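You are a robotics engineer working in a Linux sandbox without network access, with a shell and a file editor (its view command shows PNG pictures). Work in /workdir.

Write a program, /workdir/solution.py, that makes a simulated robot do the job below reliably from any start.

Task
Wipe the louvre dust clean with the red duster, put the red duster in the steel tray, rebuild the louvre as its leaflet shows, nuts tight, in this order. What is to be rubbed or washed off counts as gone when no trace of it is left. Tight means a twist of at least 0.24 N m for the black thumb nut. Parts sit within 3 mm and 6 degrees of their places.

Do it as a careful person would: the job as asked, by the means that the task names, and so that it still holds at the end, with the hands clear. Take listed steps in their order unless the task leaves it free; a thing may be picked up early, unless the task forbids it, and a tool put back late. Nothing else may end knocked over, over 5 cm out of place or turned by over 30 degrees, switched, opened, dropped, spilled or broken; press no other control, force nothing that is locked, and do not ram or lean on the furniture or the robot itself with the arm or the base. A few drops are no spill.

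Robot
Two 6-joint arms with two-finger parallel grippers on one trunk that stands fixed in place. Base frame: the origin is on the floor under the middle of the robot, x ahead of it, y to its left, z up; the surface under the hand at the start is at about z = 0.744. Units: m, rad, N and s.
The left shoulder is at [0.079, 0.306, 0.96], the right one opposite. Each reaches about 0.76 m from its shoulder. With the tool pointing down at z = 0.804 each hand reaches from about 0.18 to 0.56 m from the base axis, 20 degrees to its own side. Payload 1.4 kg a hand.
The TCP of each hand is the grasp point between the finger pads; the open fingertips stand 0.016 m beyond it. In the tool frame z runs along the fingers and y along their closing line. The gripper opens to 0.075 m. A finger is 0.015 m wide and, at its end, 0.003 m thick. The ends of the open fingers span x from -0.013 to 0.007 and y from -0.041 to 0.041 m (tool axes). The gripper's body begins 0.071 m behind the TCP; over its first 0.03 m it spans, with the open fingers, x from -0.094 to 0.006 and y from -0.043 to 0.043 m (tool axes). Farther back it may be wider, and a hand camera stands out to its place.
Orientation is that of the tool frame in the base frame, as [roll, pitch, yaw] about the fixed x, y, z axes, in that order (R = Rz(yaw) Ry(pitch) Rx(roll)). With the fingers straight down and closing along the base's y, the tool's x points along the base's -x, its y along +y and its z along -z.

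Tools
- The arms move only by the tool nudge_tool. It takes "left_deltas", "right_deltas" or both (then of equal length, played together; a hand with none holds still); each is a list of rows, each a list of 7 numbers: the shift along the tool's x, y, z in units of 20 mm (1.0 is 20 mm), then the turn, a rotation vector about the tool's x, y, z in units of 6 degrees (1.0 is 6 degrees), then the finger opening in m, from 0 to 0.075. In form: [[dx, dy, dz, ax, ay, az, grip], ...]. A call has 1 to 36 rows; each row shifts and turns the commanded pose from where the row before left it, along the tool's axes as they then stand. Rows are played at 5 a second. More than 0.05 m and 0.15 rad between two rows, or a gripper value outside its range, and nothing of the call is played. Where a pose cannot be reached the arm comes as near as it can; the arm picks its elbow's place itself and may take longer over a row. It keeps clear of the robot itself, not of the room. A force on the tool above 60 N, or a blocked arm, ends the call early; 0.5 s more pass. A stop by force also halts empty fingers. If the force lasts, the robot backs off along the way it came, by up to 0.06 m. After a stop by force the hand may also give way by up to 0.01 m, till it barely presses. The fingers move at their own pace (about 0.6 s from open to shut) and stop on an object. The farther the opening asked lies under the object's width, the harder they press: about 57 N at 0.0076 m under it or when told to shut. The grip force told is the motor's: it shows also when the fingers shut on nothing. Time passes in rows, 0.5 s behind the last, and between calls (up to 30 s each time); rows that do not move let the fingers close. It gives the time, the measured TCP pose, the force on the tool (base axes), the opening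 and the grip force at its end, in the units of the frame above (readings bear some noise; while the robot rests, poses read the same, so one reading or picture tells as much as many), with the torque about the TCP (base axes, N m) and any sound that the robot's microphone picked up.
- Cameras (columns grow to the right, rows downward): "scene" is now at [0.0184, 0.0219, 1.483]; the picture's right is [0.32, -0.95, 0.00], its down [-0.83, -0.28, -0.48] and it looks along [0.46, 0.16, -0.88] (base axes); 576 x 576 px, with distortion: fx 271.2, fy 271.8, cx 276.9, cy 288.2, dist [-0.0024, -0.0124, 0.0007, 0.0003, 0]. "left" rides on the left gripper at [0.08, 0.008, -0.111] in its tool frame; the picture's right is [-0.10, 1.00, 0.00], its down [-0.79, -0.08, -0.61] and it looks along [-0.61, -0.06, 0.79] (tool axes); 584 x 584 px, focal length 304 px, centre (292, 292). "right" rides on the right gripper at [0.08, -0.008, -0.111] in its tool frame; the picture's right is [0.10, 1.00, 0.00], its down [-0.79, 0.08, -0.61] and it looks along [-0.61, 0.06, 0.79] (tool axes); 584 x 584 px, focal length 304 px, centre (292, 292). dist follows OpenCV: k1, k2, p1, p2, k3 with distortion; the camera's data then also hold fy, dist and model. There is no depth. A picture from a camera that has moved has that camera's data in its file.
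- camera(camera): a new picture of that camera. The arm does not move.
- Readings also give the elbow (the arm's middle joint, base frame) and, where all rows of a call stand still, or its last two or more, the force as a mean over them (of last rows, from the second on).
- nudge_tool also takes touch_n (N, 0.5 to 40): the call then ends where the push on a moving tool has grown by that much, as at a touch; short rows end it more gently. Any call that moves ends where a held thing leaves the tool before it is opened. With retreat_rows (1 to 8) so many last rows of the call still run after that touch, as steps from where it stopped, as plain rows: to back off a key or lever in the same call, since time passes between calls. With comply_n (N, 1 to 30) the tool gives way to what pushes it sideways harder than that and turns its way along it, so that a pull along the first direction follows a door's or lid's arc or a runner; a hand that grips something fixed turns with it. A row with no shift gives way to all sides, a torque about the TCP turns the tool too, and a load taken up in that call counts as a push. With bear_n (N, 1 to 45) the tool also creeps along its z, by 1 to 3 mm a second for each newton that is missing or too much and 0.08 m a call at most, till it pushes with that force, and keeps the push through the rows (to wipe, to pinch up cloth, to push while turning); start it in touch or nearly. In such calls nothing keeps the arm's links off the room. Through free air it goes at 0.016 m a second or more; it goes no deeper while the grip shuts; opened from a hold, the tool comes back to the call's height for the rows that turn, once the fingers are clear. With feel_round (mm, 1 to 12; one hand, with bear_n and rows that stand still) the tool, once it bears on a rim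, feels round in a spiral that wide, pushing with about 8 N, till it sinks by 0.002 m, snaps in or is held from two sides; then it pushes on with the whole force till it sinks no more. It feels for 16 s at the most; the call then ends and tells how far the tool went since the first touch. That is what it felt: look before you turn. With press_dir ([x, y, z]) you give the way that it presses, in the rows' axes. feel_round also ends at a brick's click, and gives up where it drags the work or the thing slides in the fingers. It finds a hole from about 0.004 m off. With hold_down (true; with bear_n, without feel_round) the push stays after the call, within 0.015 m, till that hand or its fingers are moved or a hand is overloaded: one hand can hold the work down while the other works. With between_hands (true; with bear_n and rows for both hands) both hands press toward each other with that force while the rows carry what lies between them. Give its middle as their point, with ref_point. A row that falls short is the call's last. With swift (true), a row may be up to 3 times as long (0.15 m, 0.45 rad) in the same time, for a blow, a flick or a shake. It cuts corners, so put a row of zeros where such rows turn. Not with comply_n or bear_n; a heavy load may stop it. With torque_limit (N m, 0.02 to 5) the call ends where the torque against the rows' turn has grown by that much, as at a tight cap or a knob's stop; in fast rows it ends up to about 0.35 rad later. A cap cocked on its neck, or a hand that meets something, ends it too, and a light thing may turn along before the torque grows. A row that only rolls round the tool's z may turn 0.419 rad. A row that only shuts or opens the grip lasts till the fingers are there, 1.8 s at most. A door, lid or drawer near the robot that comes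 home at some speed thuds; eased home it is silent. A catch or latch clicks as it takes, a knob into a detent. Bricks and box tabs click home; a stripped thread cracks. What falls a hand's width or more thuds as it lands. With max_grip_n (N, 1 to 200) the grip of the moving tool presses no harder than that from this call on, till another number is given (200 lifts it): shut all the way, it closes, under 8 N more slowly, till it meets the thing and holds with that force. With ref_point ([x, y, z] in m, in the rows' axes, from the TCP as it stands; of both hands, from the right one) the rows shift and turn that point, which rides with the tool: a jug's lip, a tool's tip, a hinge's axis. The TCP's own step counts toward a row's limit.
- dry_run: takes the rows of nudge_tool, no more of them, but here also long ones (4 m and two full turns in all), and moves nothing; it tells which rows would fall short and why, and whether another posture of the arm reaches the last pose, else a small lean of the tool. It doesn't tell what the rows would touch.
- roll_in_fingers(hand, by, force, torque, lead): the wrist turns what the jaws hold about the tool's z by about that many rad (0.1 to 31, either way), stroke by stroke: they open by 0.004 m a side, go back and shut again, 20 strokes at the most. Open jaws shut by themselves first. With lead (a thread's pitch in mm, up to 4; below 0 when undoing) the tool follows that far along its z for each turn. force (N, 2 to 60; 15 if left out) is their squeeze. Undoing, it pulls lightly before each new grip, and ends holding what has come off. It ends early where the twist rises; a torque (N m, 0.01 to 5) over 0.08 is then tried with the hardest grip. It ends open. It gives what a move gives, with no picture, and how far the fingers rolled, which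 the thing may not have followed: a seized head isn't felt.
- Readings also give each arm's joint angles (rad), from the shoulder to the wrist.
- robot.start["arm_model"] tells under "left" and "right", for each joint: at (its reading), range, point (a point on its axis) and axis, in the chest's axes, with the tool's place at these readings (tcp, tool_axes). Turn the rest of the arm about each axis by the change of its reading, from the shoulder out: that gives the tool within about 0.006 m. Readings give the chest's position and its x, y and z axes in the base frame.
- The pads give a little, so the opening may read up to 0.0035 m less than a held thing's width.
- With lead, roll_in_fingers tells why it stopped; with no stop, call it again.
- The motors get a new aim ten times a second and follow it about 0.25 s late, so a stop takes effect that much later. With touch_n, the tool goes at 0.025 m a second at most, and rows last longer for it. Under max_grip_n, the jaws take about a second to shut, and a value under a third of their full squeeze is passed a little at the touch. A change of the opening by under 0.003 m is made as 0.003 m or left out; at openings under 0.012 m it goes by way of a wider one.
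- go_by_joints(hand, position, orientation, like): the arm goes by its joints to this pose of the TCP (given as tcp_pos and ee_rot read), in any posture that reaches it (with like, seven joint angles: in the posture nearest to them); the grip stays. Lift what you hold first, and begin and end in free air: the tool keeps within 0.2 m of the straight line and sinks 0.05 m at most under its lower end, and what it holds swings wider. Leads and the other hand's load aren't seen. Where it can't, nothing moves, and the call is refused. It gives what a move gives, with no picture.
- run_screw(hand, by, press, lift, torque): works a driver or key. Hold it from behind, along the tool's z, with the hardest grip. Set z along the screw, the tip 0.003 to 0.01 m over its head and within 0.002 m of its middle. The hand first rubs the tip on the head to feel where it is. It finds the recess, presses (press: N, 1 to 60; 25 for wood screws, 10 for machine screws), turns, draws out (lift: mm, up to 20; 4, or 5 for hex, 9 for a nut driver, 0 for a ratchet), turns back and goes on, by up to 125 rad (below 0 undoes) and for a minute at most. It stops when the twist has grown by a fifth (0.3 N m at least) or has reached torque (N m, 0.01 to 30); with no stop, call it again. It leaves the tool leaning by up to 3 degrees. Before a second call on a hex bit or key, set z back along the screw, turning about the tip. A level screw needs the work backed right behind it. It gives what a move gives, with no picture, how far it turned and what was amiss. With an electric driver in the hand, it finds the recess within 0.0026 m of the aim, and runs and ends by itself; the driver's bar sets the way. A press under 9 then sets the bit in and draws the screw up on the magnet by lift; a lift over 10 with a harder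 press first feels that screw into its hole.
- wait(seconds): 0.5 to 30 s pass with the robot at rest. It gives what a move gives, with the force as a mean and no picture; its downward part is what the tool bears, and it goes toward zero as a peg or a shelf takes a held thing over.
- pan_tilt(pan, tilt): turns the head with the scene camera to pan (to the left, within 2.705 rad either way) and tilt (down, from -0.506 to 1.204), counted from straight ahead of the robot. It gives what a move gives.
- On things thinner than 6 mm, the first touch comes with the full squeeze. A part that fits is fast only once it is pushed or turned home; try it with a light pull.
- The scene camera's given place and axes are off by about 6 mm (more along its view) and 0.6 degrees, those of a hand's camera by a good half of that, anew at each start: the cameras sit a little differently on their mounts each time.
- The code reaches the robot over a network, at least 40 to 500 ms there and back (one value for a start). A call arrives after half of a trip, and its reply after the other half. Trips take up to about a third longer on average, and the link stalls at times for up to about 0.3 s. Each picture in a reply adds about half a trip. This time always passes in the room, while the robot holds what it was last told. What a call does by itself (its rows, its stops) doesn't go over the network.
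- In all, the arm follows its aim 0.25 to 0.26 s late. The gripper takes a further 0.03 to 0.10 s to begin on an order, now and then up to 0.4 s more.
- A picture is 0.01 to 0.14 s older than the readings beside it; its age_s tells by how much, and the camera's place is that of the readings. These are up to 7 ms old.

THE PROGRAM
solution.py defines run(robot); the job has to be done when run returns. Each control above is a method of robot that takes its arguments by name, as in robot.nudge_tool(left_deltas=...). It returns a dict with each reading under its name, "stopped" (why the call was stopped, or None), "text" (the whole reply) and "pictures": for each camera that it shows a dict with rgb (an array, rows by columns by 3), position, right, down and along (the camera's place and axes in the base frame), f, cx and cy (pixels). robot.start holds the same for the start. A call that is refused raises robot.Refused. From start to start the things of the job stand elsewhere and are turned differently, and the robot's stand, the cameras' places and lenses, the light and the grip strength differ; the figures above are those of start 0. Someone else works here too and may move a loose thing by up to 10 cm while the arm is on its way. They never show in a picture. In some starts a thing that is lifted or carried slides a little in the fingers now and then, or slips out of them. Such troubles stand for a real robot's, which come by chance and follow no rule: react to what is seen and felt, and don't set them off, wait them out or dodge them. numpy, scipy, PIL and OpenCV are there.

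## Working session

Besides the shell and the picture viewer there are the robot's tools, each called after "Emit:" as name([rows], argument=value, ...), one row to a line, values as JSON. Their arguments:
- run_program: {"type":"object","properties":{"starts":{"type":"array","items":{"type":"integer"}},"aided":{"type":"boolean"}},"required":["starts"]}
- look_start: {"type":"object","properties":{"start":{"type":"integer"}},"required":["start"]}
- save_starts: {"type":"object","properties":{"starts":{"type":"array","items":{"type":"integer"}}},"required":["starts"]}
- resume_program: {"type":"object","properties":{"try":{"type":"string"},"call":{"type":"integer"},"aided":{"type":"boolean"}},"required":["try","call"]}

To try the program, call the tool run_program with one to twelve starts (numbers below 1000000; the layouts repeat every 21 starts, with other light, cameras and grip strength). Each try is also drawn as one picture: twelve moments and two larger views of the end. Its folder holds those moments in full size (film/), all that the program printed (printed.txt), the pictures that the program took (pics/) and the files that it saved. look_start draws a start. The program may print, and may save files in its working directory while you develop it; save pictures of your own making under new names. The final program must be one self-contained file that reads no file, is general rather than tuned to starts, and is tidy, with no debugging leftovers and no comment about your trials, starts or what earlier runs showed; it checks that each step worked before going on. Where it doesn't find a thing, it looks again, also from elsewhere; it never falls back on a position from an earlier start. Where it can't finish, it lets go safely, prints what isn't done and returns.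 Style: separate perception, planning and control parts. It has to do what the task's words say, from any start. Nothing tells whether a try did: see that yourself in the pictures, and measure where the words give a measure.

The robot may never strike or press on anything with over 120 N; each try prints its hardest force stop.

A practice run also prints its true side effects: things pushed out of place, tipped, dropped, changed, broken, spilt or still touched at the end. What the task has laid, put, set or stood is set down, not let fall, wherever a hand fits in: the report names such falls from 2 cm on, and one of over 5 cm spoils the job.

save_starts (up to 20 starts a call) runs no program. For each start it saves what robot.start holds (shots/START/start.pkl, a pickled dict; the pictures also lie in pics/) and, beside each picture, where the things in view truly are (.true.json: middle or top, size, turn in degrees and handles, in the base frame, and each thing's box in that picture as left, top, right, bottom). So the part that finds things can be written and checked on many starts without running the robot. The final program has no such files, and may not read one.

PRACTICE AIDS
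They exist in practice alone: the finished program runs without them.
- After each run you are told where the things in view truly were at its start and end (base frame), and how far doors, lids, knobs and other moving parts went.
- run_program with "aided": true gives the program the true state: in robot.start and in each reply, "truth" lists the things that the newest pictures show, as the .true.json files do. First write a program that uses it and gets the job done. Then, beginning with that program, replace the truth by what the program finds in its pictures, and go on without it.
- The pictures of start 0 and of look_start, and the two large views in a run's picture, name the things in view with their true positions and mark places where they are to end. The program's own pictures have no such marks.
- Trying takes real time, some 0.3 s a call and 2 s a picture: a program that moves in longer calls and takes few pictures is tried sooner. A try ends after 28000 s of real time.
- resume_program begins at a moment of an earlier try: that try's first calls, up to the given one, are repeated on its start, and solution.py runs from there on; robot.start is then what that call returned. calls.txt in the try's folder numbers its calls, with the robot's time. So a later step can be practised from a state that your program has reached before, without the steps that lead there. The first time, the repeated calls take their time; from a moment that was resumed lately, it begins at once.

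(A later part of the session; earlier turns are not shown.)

View /workdir/v/a.png

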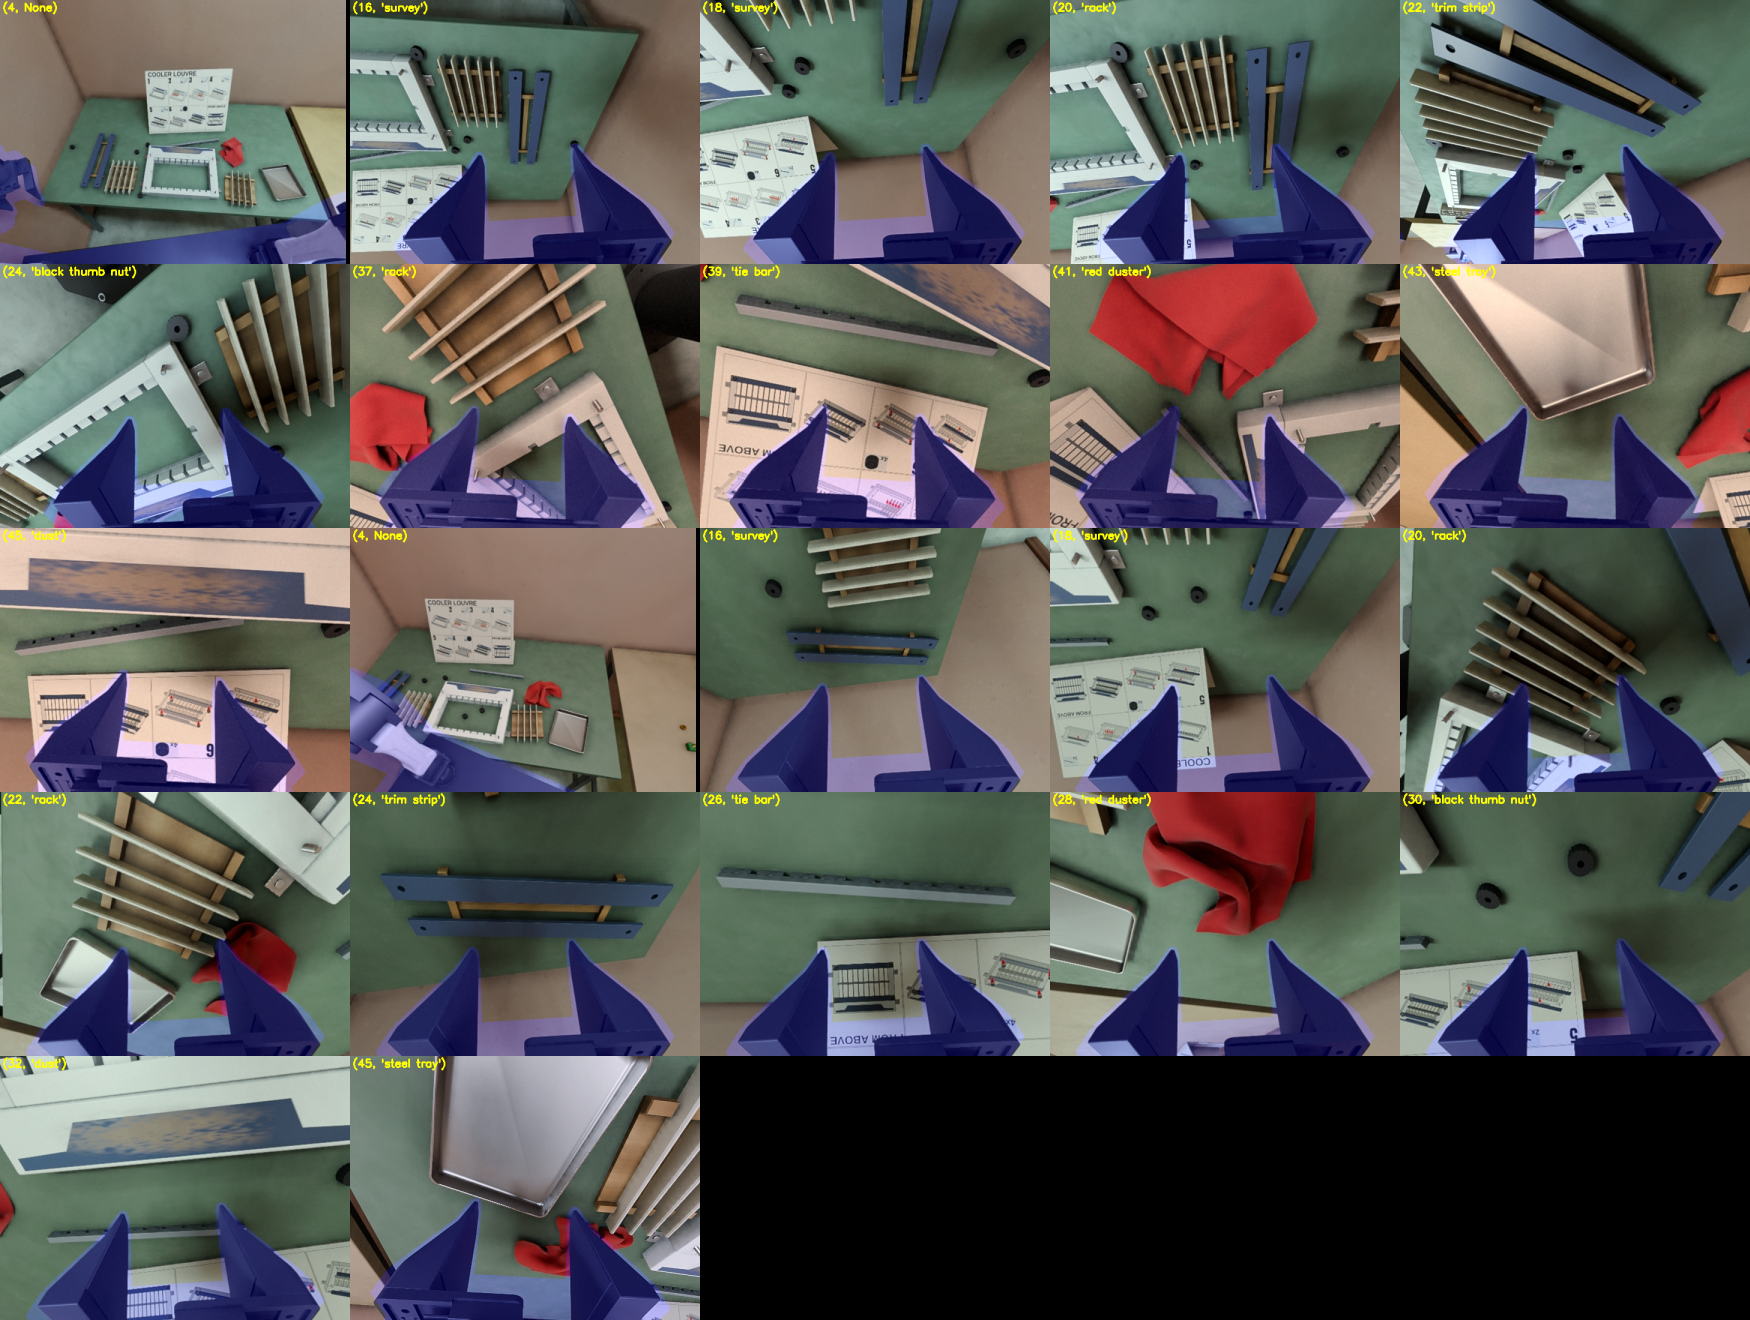

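```bash
cd /workdir
python3 - <<'E'
f='src/30_pictures.py';s=open(f).read()
a=s.index('TONES = {');b=s.index('class Fit:')
s=s[:a]+'''TONES = {
    "light": lightness,
    "dark": lambda r, g, b: -16 * np.sqrt(g + 1),
    "blue": lambda r, g, b: 32 * (np.sqrt(b + 1) - np.sqrt((r + g) / 2 + 1)),
    "yellow": lambda r, g, b: 1.5 * ((r + g) / 2 - b),
    "not green": lambda r, g, b: 40 * (np.sqrt((r + b) / 2 + 1) - np.sqrt(g + 1)),
    "green over red": lambda r, g, b: np.log((g + 6) / (r + 6)),
    "blue over green": lambda r, g, b: np.log((b + 6) / (g + 6)),
}


'''+s[b:]
s=s.replace("def __init__(self, picture, shape, place, covariance, pivot=None, screens=()):\n        self.picture, self.shape, self.covariance = picture, shape, covariance",
"def __init__(self, picture, shape, place, covariance, pivot=None, screens=(), tones=None):\n        self.picture, self.covariance, self.tones = picture, covariance, tones or shape.tones")
s=s.replace('''        blurred = cv2.GaussianBlur(picture.tone(self.shape.tone), (0, 0), float(np.clip(doubt / 5, 1.2, 2.5)))
        slope = np.dstack(np.gradient(blurred)[::-1])
        slope *= ((picture.blind == 0) / np.sqrt((slope ** 2).sum(2) + 9))[..., None].astype(np.float32)
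''','')
s=s.replace('''        agreement = (picture.read(slope, picture.project(apply(pivots, self.points[near]))) * normals).sum(-1)
        scores = (np.maximum(agreement, 0) ** 2).sum(1)
''','''        pixels, agreement = picture.project(apply(pivots, self.points[near])), 0
        for tone in self.tones:
            blurred = cv2.GaussianBlur(picture.tone(tone), (0, 0), float(np.clip(doubt / 5, 1.2, 2.5)))
            slope = np.dstack(np.gradient(blurred)[::-1])
            slope *= ((picture.blind == 0) / np.sqrt((slope ** 2).sum(2) + 9))[..., None].astype(np.float32)
            agreement = np.maximum(agreement, (picture.read(slope, pixels) * normals).sum(-1))
        scores = (agreement ** 2).sum(1)
''')
s=s.replace('''        profile = sum(picture.read(picture.tone(self.shape.tone), across + k * aside) for k in (-1, 0, 1)) / 3
        rise, steps = profile[:, 2:] - profile[:, :-2], steps[1:-1]
''','''        profiles = np.array([sum(picture.read(picture.tone(tone), across + k * aside) for k in (-1, 0, 1)) / 3
                             for tone in self.tones])
        rise, steps = (profiles[..., 2:] - profiles[..., :-2]).max(0), steps[1:-1]
''')
s=s.replace('''    def __init__(self, picture, z, area, step):''','''    def __init__(self, picture, z, area, step, screens=()):''').replace("picture.project(self.points), picture.shows(self.points)","picture.project(self.points), picture.shows(self.points, screens)")
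open(f,'w').write(s)
f='src/20_shapes.py';s=open(f).read()
s=s.replace("and the tone in which","and the tones in which").replace("def __init__(self, tone, edges, step, least=1):\n        self.tone, self.edges = tone,","def __init__(self, tones, edges, step, least=1):\n        self.tones, self.edges = tones,")
s=s.replace("def __init__(self, name, tone, size","def __init__(self, name, tones, size").replace("self.name, self.tone, self.size, self.creases = name, tone,","self.name, self.tones, self.size, self.creases = name, tones,")
s=s.replace('Shape("light"','Shape(["light"]').replace('Shape("dark"','Shape(["dark"]').replace('"vane", "light"','"vane", ["light"]').replace('"tie bar", "grey"','"tie bar", ["not green"]').replace('"trim strip", "blue"','"trim strip", ["blue"]').replace('"thumb nut", "dark"','"thumb nut", ["dark"]').replace('"tray", "light", (158, 128, 18)','"tray", ["not green"], (158, 128, 20)')
open(f,'w').write(s)
E
cat >> src/50_finding.py <<'E'


def soft(value, low, high):
    return np.clip((value - low) / (high - low), 0, 1)


class Colours:
    """How much each pixel of a picture looks like the table, or like one of the things on it."""

    def __init__(self, picture):
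        green_red, blue_green = picture.tone("green over red"), picture.tone("blue over green")
        self.table = soft(np.minimum(green_red, -blue_green), 0.04, 0.1)
        light = picture.tone("light")
        bare = (self.table > 0.9) & (picture.blind == 0)
        self.light = light / (np.percentile(light[bare], 65) if bare.sum() > 500 else 100)
        self.red = soft(-green_red, 0.45, 0.7) * soft(blue_green, -0.42, -0.3)
        self.blue = soft(blue_green, 0.07, 0.17) * soft(green_red, -0.15, -0.05)
        self.wood = soft(-blue_green, 0.22, 0.32) * soft(-green_red, 0.08, 0.18)
        plain = (1 - self.table) * soft(-np.hypot(green_red, blue_green), -0.3, -0.2)
        self.black = plain * (1 - self.blue) * soft(-self.light, -0.85, -0.55)
        self.grey = plain * soft(self.light, 0.35, 0.6) * soft(green_red, -0.12, -0.05)
        self.beige = (1 - self.table) * (1 - self.wood) * (1 - self.red) * (1 - self.blue) * soft(self.light, 0.7, 2.0)
        self.steel = (1 - self.table) * (1 - self.red) * (1 - self.blue)


class Search:
    """How one kind of part is looked for: by its colour in a top view first, then by its edges."""

    def __init__(self, part, colour, step, yaw_step, border, least):
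        self.part, self.colour, self.step, self.yaw_step, self.least = part, colour, step * MM, yaw_step * DEG, least
        length, width = part.size[:2] / 2 / MM
        self.inside = [(-length, length, -width, width)]
        self.around = [(-length - border, length + border, -width - border, width + border)]
        self.apart = (max(length, 15), max(1.6 * width, 12))

    def rough_places(self, picture, level, area, yaws, most, screens):
        view = TopView(picture, level, area, self.step, screens)
        if not view.seen.any():
            return []
        rows, columns = view.points[view.seen][:, :2].T
        reach = self.part.size[0] / 4
        area = (max(area[0], rows.min() - reach), min(area[1], rows.max() + reach),
                max(area[2], columns.min() - reach), min(area[3], columns.max() + reach))
        view = TopView(picture, level, area, self.step, screens)
        yaws = (yaws[0] + yaws[1]) / 2 + span((yaws[1] - yaws[0]) / 2, self.yaw_step)
        return view.matches(getattr(Colours(picture), self.colour), self.inside, self.around, yaws, self.least, self.apart, most)

    def fits(self, picture, level, area, yaws, most, screens=()):
        """All such parts whose tops are at this level, within an area and a range of yaws."""
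        found = []
        for place in self.rough_places(picture, level, area, yaws, most + 3, screens):
            length, width = np.array(self.apart) * MM
            doubt = spread((0.1, 0.1, max(1.0, self.yaw_step / DEG / 2)), (2 + 25 * self.part.size[0], 2 + self.step / MM / 2, 1))
            fit = Fit(picture, self.part, place, doubt, screens=screens)
            if self.holds(fit) and not any((np.abs(place_of(inv(other.place) @ fit.place)[:2]) < (length, 0.7 * width)).all()
                                           for other in found):
                found.append(fit)
        return found

    def holds(self, fit):
        """Whether a fit shows enough of the part's edges, and the part's colour inside them."""
        picture = fit.picture
        points = apply(fit.place, np.stack(grid(np.linspace(-0.4, 0.4, 17), (-0.25, 0.25), [0]), -1) * self.part.size)
        points = points[picture.shows(points)]
        if fit.seen < 0.4 * fit.total or fit.share < 0.5 or len(points) < 8:
            return False
        return picture.read(getattr(Colours(picture), self.colour).astype(np.float32), picture.project(points)).mean() > self.least


SEARCHES = {search.part: search for search in (
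    Search(VANE, "beige", 2, 1.5, 6, 0.13), Search(BAR, "grey", 3, 2, 22, 0.3), Search(STRIP, "blue", 4, 2, 14, 0.35),
    Search(NUT, "black", 2, 90, 12, 0.25), Search(TRAY, "steel", 5, 4, 18, 0.4))}
E
cat > dev/t7.py <<'E'
from dv import *
import sys
LV={VANE:-0.0025,BAR:TABLE+0.016,STRIP:TABLE+0.018,NUT:TABLE+0.013,TRAY:TABLE+0.02};YW={VANE:(-.6,.6),BAR:(0.7,2.45),STRIP:(-.6,.6),NUT:(0,0),TRAY:(-1.57,1.57)}
MO={VANE:9,BAR:1,STRIP:2,NUT:4,TRAY:1};CO={VANE:(255,0,0),BAR:(255,255,0),STRIP:(255,128,0),NUT:(0,255,255),TRAY:(255,0,255)}
ims=[]
for run in sys.argv[1:]:
    d=data(run);leaf=[Box(m@pose([0,0,h[2]]),2*h) for m,h in d['leaflet']]
    for r in d['pics']:
        if not(r.get('name') or r['cam']=='scene') or r.get('name')=='dust': continue
        p=getpic(run,r);o=canvas(p);t0=time.time();out=[]
        for P,S in SEARCHES.items():
            fs=S.fits(p,LV[P],(-0.16,0.45,-0.61,0.61),YW[P],MO[P],leaf+[Box(b.middle@pose([0,0,b.half[2]+0.001]),2*b.half+0.002) for b in FRAME_BLOCKS])
            for f in fs: show_fit(o,f,CO[P])
            if fs: out.append(P.name[:6]+':'+' '.join(f'{f.place[0,3]*1000:.0f},{f.place[1,3]*1000:.0f}({f.share*10:.0f})' for f in fs))
        print(r['n'],r.get('name'),round(time.time()-t0,1),*out);ims.append(label(o,r['n'])[:400])
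sheet(ims,'a',4,0.75)
E
cd dev; rm -f ../v/a.png; python3 t7.py 008_start4 008_start5
```

```text
4 None 5.0 vane:-26,223(7) -47,-230(8) -52,-281(7) -10,132(10) -49,-256(7) -26,249(7) -52,-308(6) -26,275(8) -26,301(8) -26,327(9) tie ba:79,-10(7) 210,-60(8) -97,-27(6) 288,43(5) trim s:77,376(9) 76,435(8) thumb :-108,175(10) 89,-512(5) 183,178(10) 133,228(10) 140,570(10) tray:-15,273(6) -68,-266(5) 339,111(8)
16 survey 4.9 vane:-26,326(7) -26,222(9) -25,248(9) -26,300(9) -26,274(9) tie ba:209,-56(9) 79,-23(7) trim s:77,436(9) 77,375(6) thumb :184,178(10) 133,228(9) -106,174(7) tray:339,109(7)
18 survey 4.0 trim s:76,376(8) 78,436(8) thumb :144,573(10) 134,228(10) 185,177(10)
20 rack 5.3 vane:-25,327(10) -25,222(7) -25,301(9) -25,248(9) -25,275(9) -110,327(7) -110,249(6) tie ba:210,-62(9) 79,-23(8) 402,-299(8) trim s:77,376(7) 77,436(9) thumb :142,572(10) 133,228(10) 97,164(6)
22 trim strip 5.8 vane:-25,273(7) -25,247(6) -25,299(6) -25,325(7) -19,222(7) tie ba:212,-67(8) trim s:78,434(8) 80,372(6) thumb :133,228(10) 184,178(10) -78,-434(7) 140,170(5) tray:337,140(6)
24 black thumb nut 5.4 vane:-25,223(9) -82,249(6) -77,275(6) -42,301(6) -16,-233(6) -48,-256(6) thumb :131,231(9)
37 rack 5.3 vane:-49,-255(7) -46,-229(7) -52,-281(7) -31,-162(5) thumb :-107,176(10) -63,419(6) tray:-47,311(9)
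39 tie bar 3.7 tie ba:210,-59(9) 175,80(7) thumb :184,176(10) tray:340,106(7) 373,-151(6)
41 red duster 4.1 tie ba:210,-59(8)
43 steel tray 3.4 tray:12,-456(6)
4 None 4.8 vane:1,-236(10) 5,-262(10) -3,-211(10) 8,-288(10) 400,-125(6) 85,-226(5) -85,-274(5) tie ba:264,-58(10) 79,14(8) 336,7(5) 321,147(5) thumb :42,-40(10) 1,27(10) 167,289(9) 198,192(10) 92,-386(6) 251,66(5) tray:401,-48(8)
16 survey 3.6 vane:-3,242(8) -2,268(7) -2,294(7) -1,320(6) trim s:35,423(8) 49,481(8) thumb :167,293(10) tray:-11,268(6)
18 survey 4.2 tie ba:265,-63(9) 324,148(5) trim s:49,480(8) thumb :167,290(10) 200,193(10) 113,168(6) tray:376,215(8)
20 rack 6.3 vane:-3,239(5) -1,318(5) -2,265(5) -3,213(6) -1,291(6) trim s:204,380(6) thumb :167,290(10) 20,164(7) -88,164(6) -50,166(7) 39,163(6) 69,170(6)
22 rack 4.3 vane:-2,-212(8) 2,-238(6) 5,-263(6) 9,-291(5)
24 trim strip 2.8 trim s:35,423(9) 49,481(8) 197,384(6) -128,461(6)
26 tie bar 2.7 tie ba:262,-61(9) 267,82(6)
28 red duster 3.1 vane:-4,-447(7) -11,-482(7)
30 black thumb nut 3.5 tie ba:332,149(5) thumb :172,291(9) 206,192(10) 138,162(6)
45 steel tray 4.3 vane:5,-265(6) 2,-240(7) 0,-360(6) tie ba:253,-69(5) 267,74(9) tray:23,-435(5)
```

View /workdir/v/a.png

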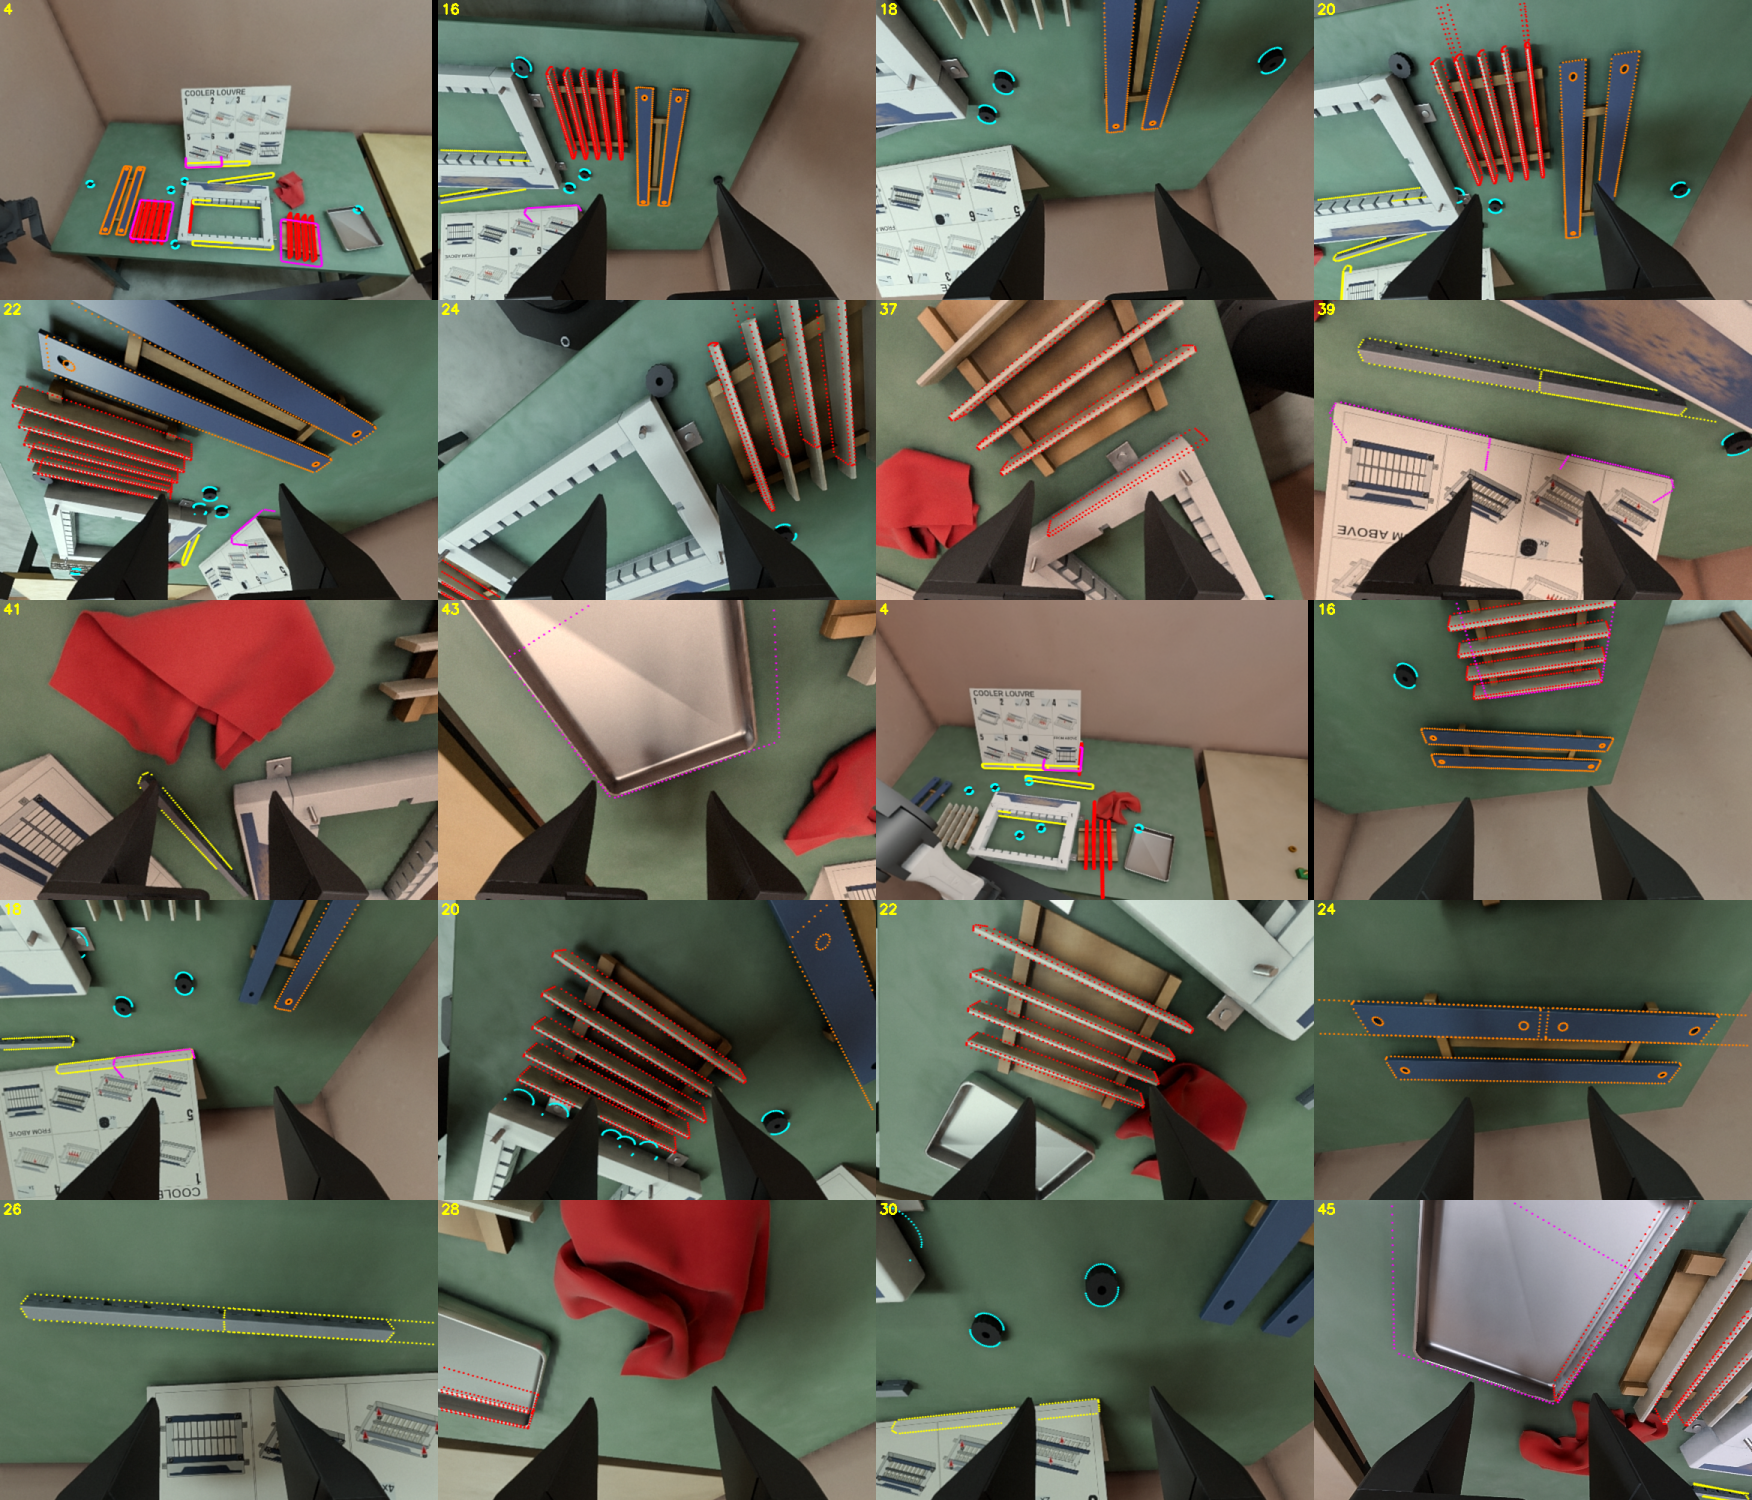

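```bash
cd /workdir && ls -la . src dev runs && wc -l src/*.py
```

```text
.:
total 104
drwxr-xr-x  9 agent agent  4096 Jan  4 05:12 .
drwxr-xr-x 22 root  root   4096 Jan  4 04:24 ..
drwxr-xr-x  2 agent agent  4096 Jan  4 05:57 dev
drwxr-xr-x  2 agent agent  4096 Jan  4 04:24 pics
drwxr-xr-x 11 agent agent  4096 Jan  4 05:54 runs
drwxr-xr-x 22 agent agent  4096 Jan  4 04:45 shots
-rw-r--r--  1 agent agent 59636 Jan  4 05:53 solution.py
drwxr-xr-x  2 agent agent  4096 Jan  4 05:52 src
drwxr-xr-x  3 agent agent  4096 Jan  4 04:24 start0
-rw-r--r--  1 agent agent   575 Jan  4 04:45 tl.py
drwxr-xr-x  2 agent agent  4096 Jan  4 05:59 v

dev:
total 220
drwxr-xr-x 2 agent agent  4096 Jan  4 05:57 .
drwxr-xr-x 9 agent agent  4096 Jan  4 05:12 ..
-rw-r--r-- 1 agent agent 16247 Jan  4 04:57 ba0.pkl
-rw-r--r-- 1 agent agent  4422 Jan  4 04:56 ba0.py
-rw-r--r-- 1 agent agent 15403 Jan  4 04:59 ba1.pkl
-rw-r--r-- 1 agent agent  5345 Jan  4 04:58 ba1.py
-rw-r--r-- 1 agent agent  1902 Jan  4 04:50 base0.py
-rw-r--r-- 1 agent agent   429 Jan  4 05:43 build.py
-rw-r--r-- 1 agent agent  2748 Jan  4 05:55 dv.py
-rw-r--r-- 1 agent agent  1571 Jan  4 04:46 e1.py
-rw-r--r-- 1 agent agent  2015 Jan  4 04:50 e2.py
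-rw-r--r-- 1 agent agent  2104 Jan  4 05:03 e3.py
-rw-r--r-- 1 agent agent  1400 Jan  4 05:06 e4.py
-rw-r--r-- 1 agent agent  4093 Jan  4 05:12 e5.py
-rw-r--r-- 1 agent agent  1960 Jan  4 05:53 e6.py
-rw-r--r-- 1 agent agent   850 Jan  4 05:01 fing.py
-rw-r--r-- 1 agent agent  2797 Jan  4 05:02 fing2.py
-rw-r--r-- 1 agent agent  2595 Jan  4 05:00 kfit.py
-rw-r--r-- 1 agent agent  1867 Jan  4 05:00 kfit2.py
-rw-r--r-- 1 agent agent  1583 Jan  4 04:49 kin.py
-rw-r--r-- 1 agent agent 59418 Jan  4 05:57 lib.py
-rw-r--r-- 1 agent agent  2685 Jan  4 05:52 log.py
-rw-r--r-- 1 agent agent   612 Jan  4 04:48 mont.py
-rw-r--r-- 1 agent agent   787 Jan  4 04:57 rect.py
-rw-r--r-- 1 agent agent  1143 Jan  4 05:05 snaps.py
-rw-r--r-- 1 agent agent   875 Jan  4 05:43 t1.py
-rw-r--r-- 1 agent agent  1260 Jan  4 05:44 t2.py
-rw-r--r-- 1 agent agent   529 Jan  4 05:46 t3.py
-rw-r--r-- 1 agent agent  1412 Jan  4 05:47 t4.py
-rw-r--r-- 1 agent agent  2141 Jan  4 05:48 t5.py
-rw-r--r-- 1 agent agent   745 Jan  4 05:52 t6.py
-rw-r--r-- 1 agent agent  1083 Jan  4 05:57 t7.py
-rw-r--r-- 1 agent agent   534 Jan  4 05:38 wire.py

runs:
total 44
drwxr-xr-x 11 agent agent 4096 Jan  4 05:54 .
drwxr-xr-x  9 agent agent 4096 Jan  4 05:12 ..
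drwxr-xr-x  3 agent agent 4096 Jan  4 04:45 002_start1
drwxr-xr-x  4 agent agent 4096 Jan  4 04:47 003_start0
drwxr-xr-x  4 agent agent 4096 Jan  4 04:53 004_start15
drwxr-xr-x  4 agent agent 4096 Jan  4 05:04 005_start0
drwxr-xr-x  4 agent agent 4096 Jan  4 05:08 006_start13
drwxr-xr-x  4 agent agent 4096 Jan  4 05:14 007_start4
drwxr-xr-x  4 agent agent 4096 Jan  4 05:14 007_start5
drwxr-xr-x  4 agent agent 4096 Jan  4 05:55 008_start4
drwxr-xr-x  4 agent agent 4096 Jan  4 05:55 008_start5

src:
total 84
drwxr-xr-x 2 agent agent  4096 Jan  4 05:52 .
drwxr-xr-x 9 agent agent  4096 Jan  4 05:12 ..
-rw-r--r-- 1 agent agent  6472 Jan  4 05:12 10_geometry.py
-rw-r--r-- 1 agent agent  9167 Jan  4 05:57 20_shapes.py
-rw-r--r-- 1 agent agent 12932 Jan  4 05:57 30_pictures.py
-rw-r--r-- 1 agent agent  4727 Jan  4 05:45 40_calibration.py
-rw-r--r-- 1 agent agent  8024 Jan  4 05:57 50_finding.py
-rw-r--r-- 1 agent agent  6314 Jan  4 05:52 60_room.py
-rw-r--r-- 1 agent agent  5788 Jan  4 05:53 70_arm.py
-rw-r--r-- 1 agent agent  5994 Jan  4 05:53 80_cell.py
  168 src/10_geometry.py
  195 src/20_shapes.py
  251 src/30_pictures.py
   92 src/40_calibration.py
  149 src/50_finding.py
  122 src/60_room.py
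  119 src/70_arm.py
  118 src/80_cell.py
 1214 total
```

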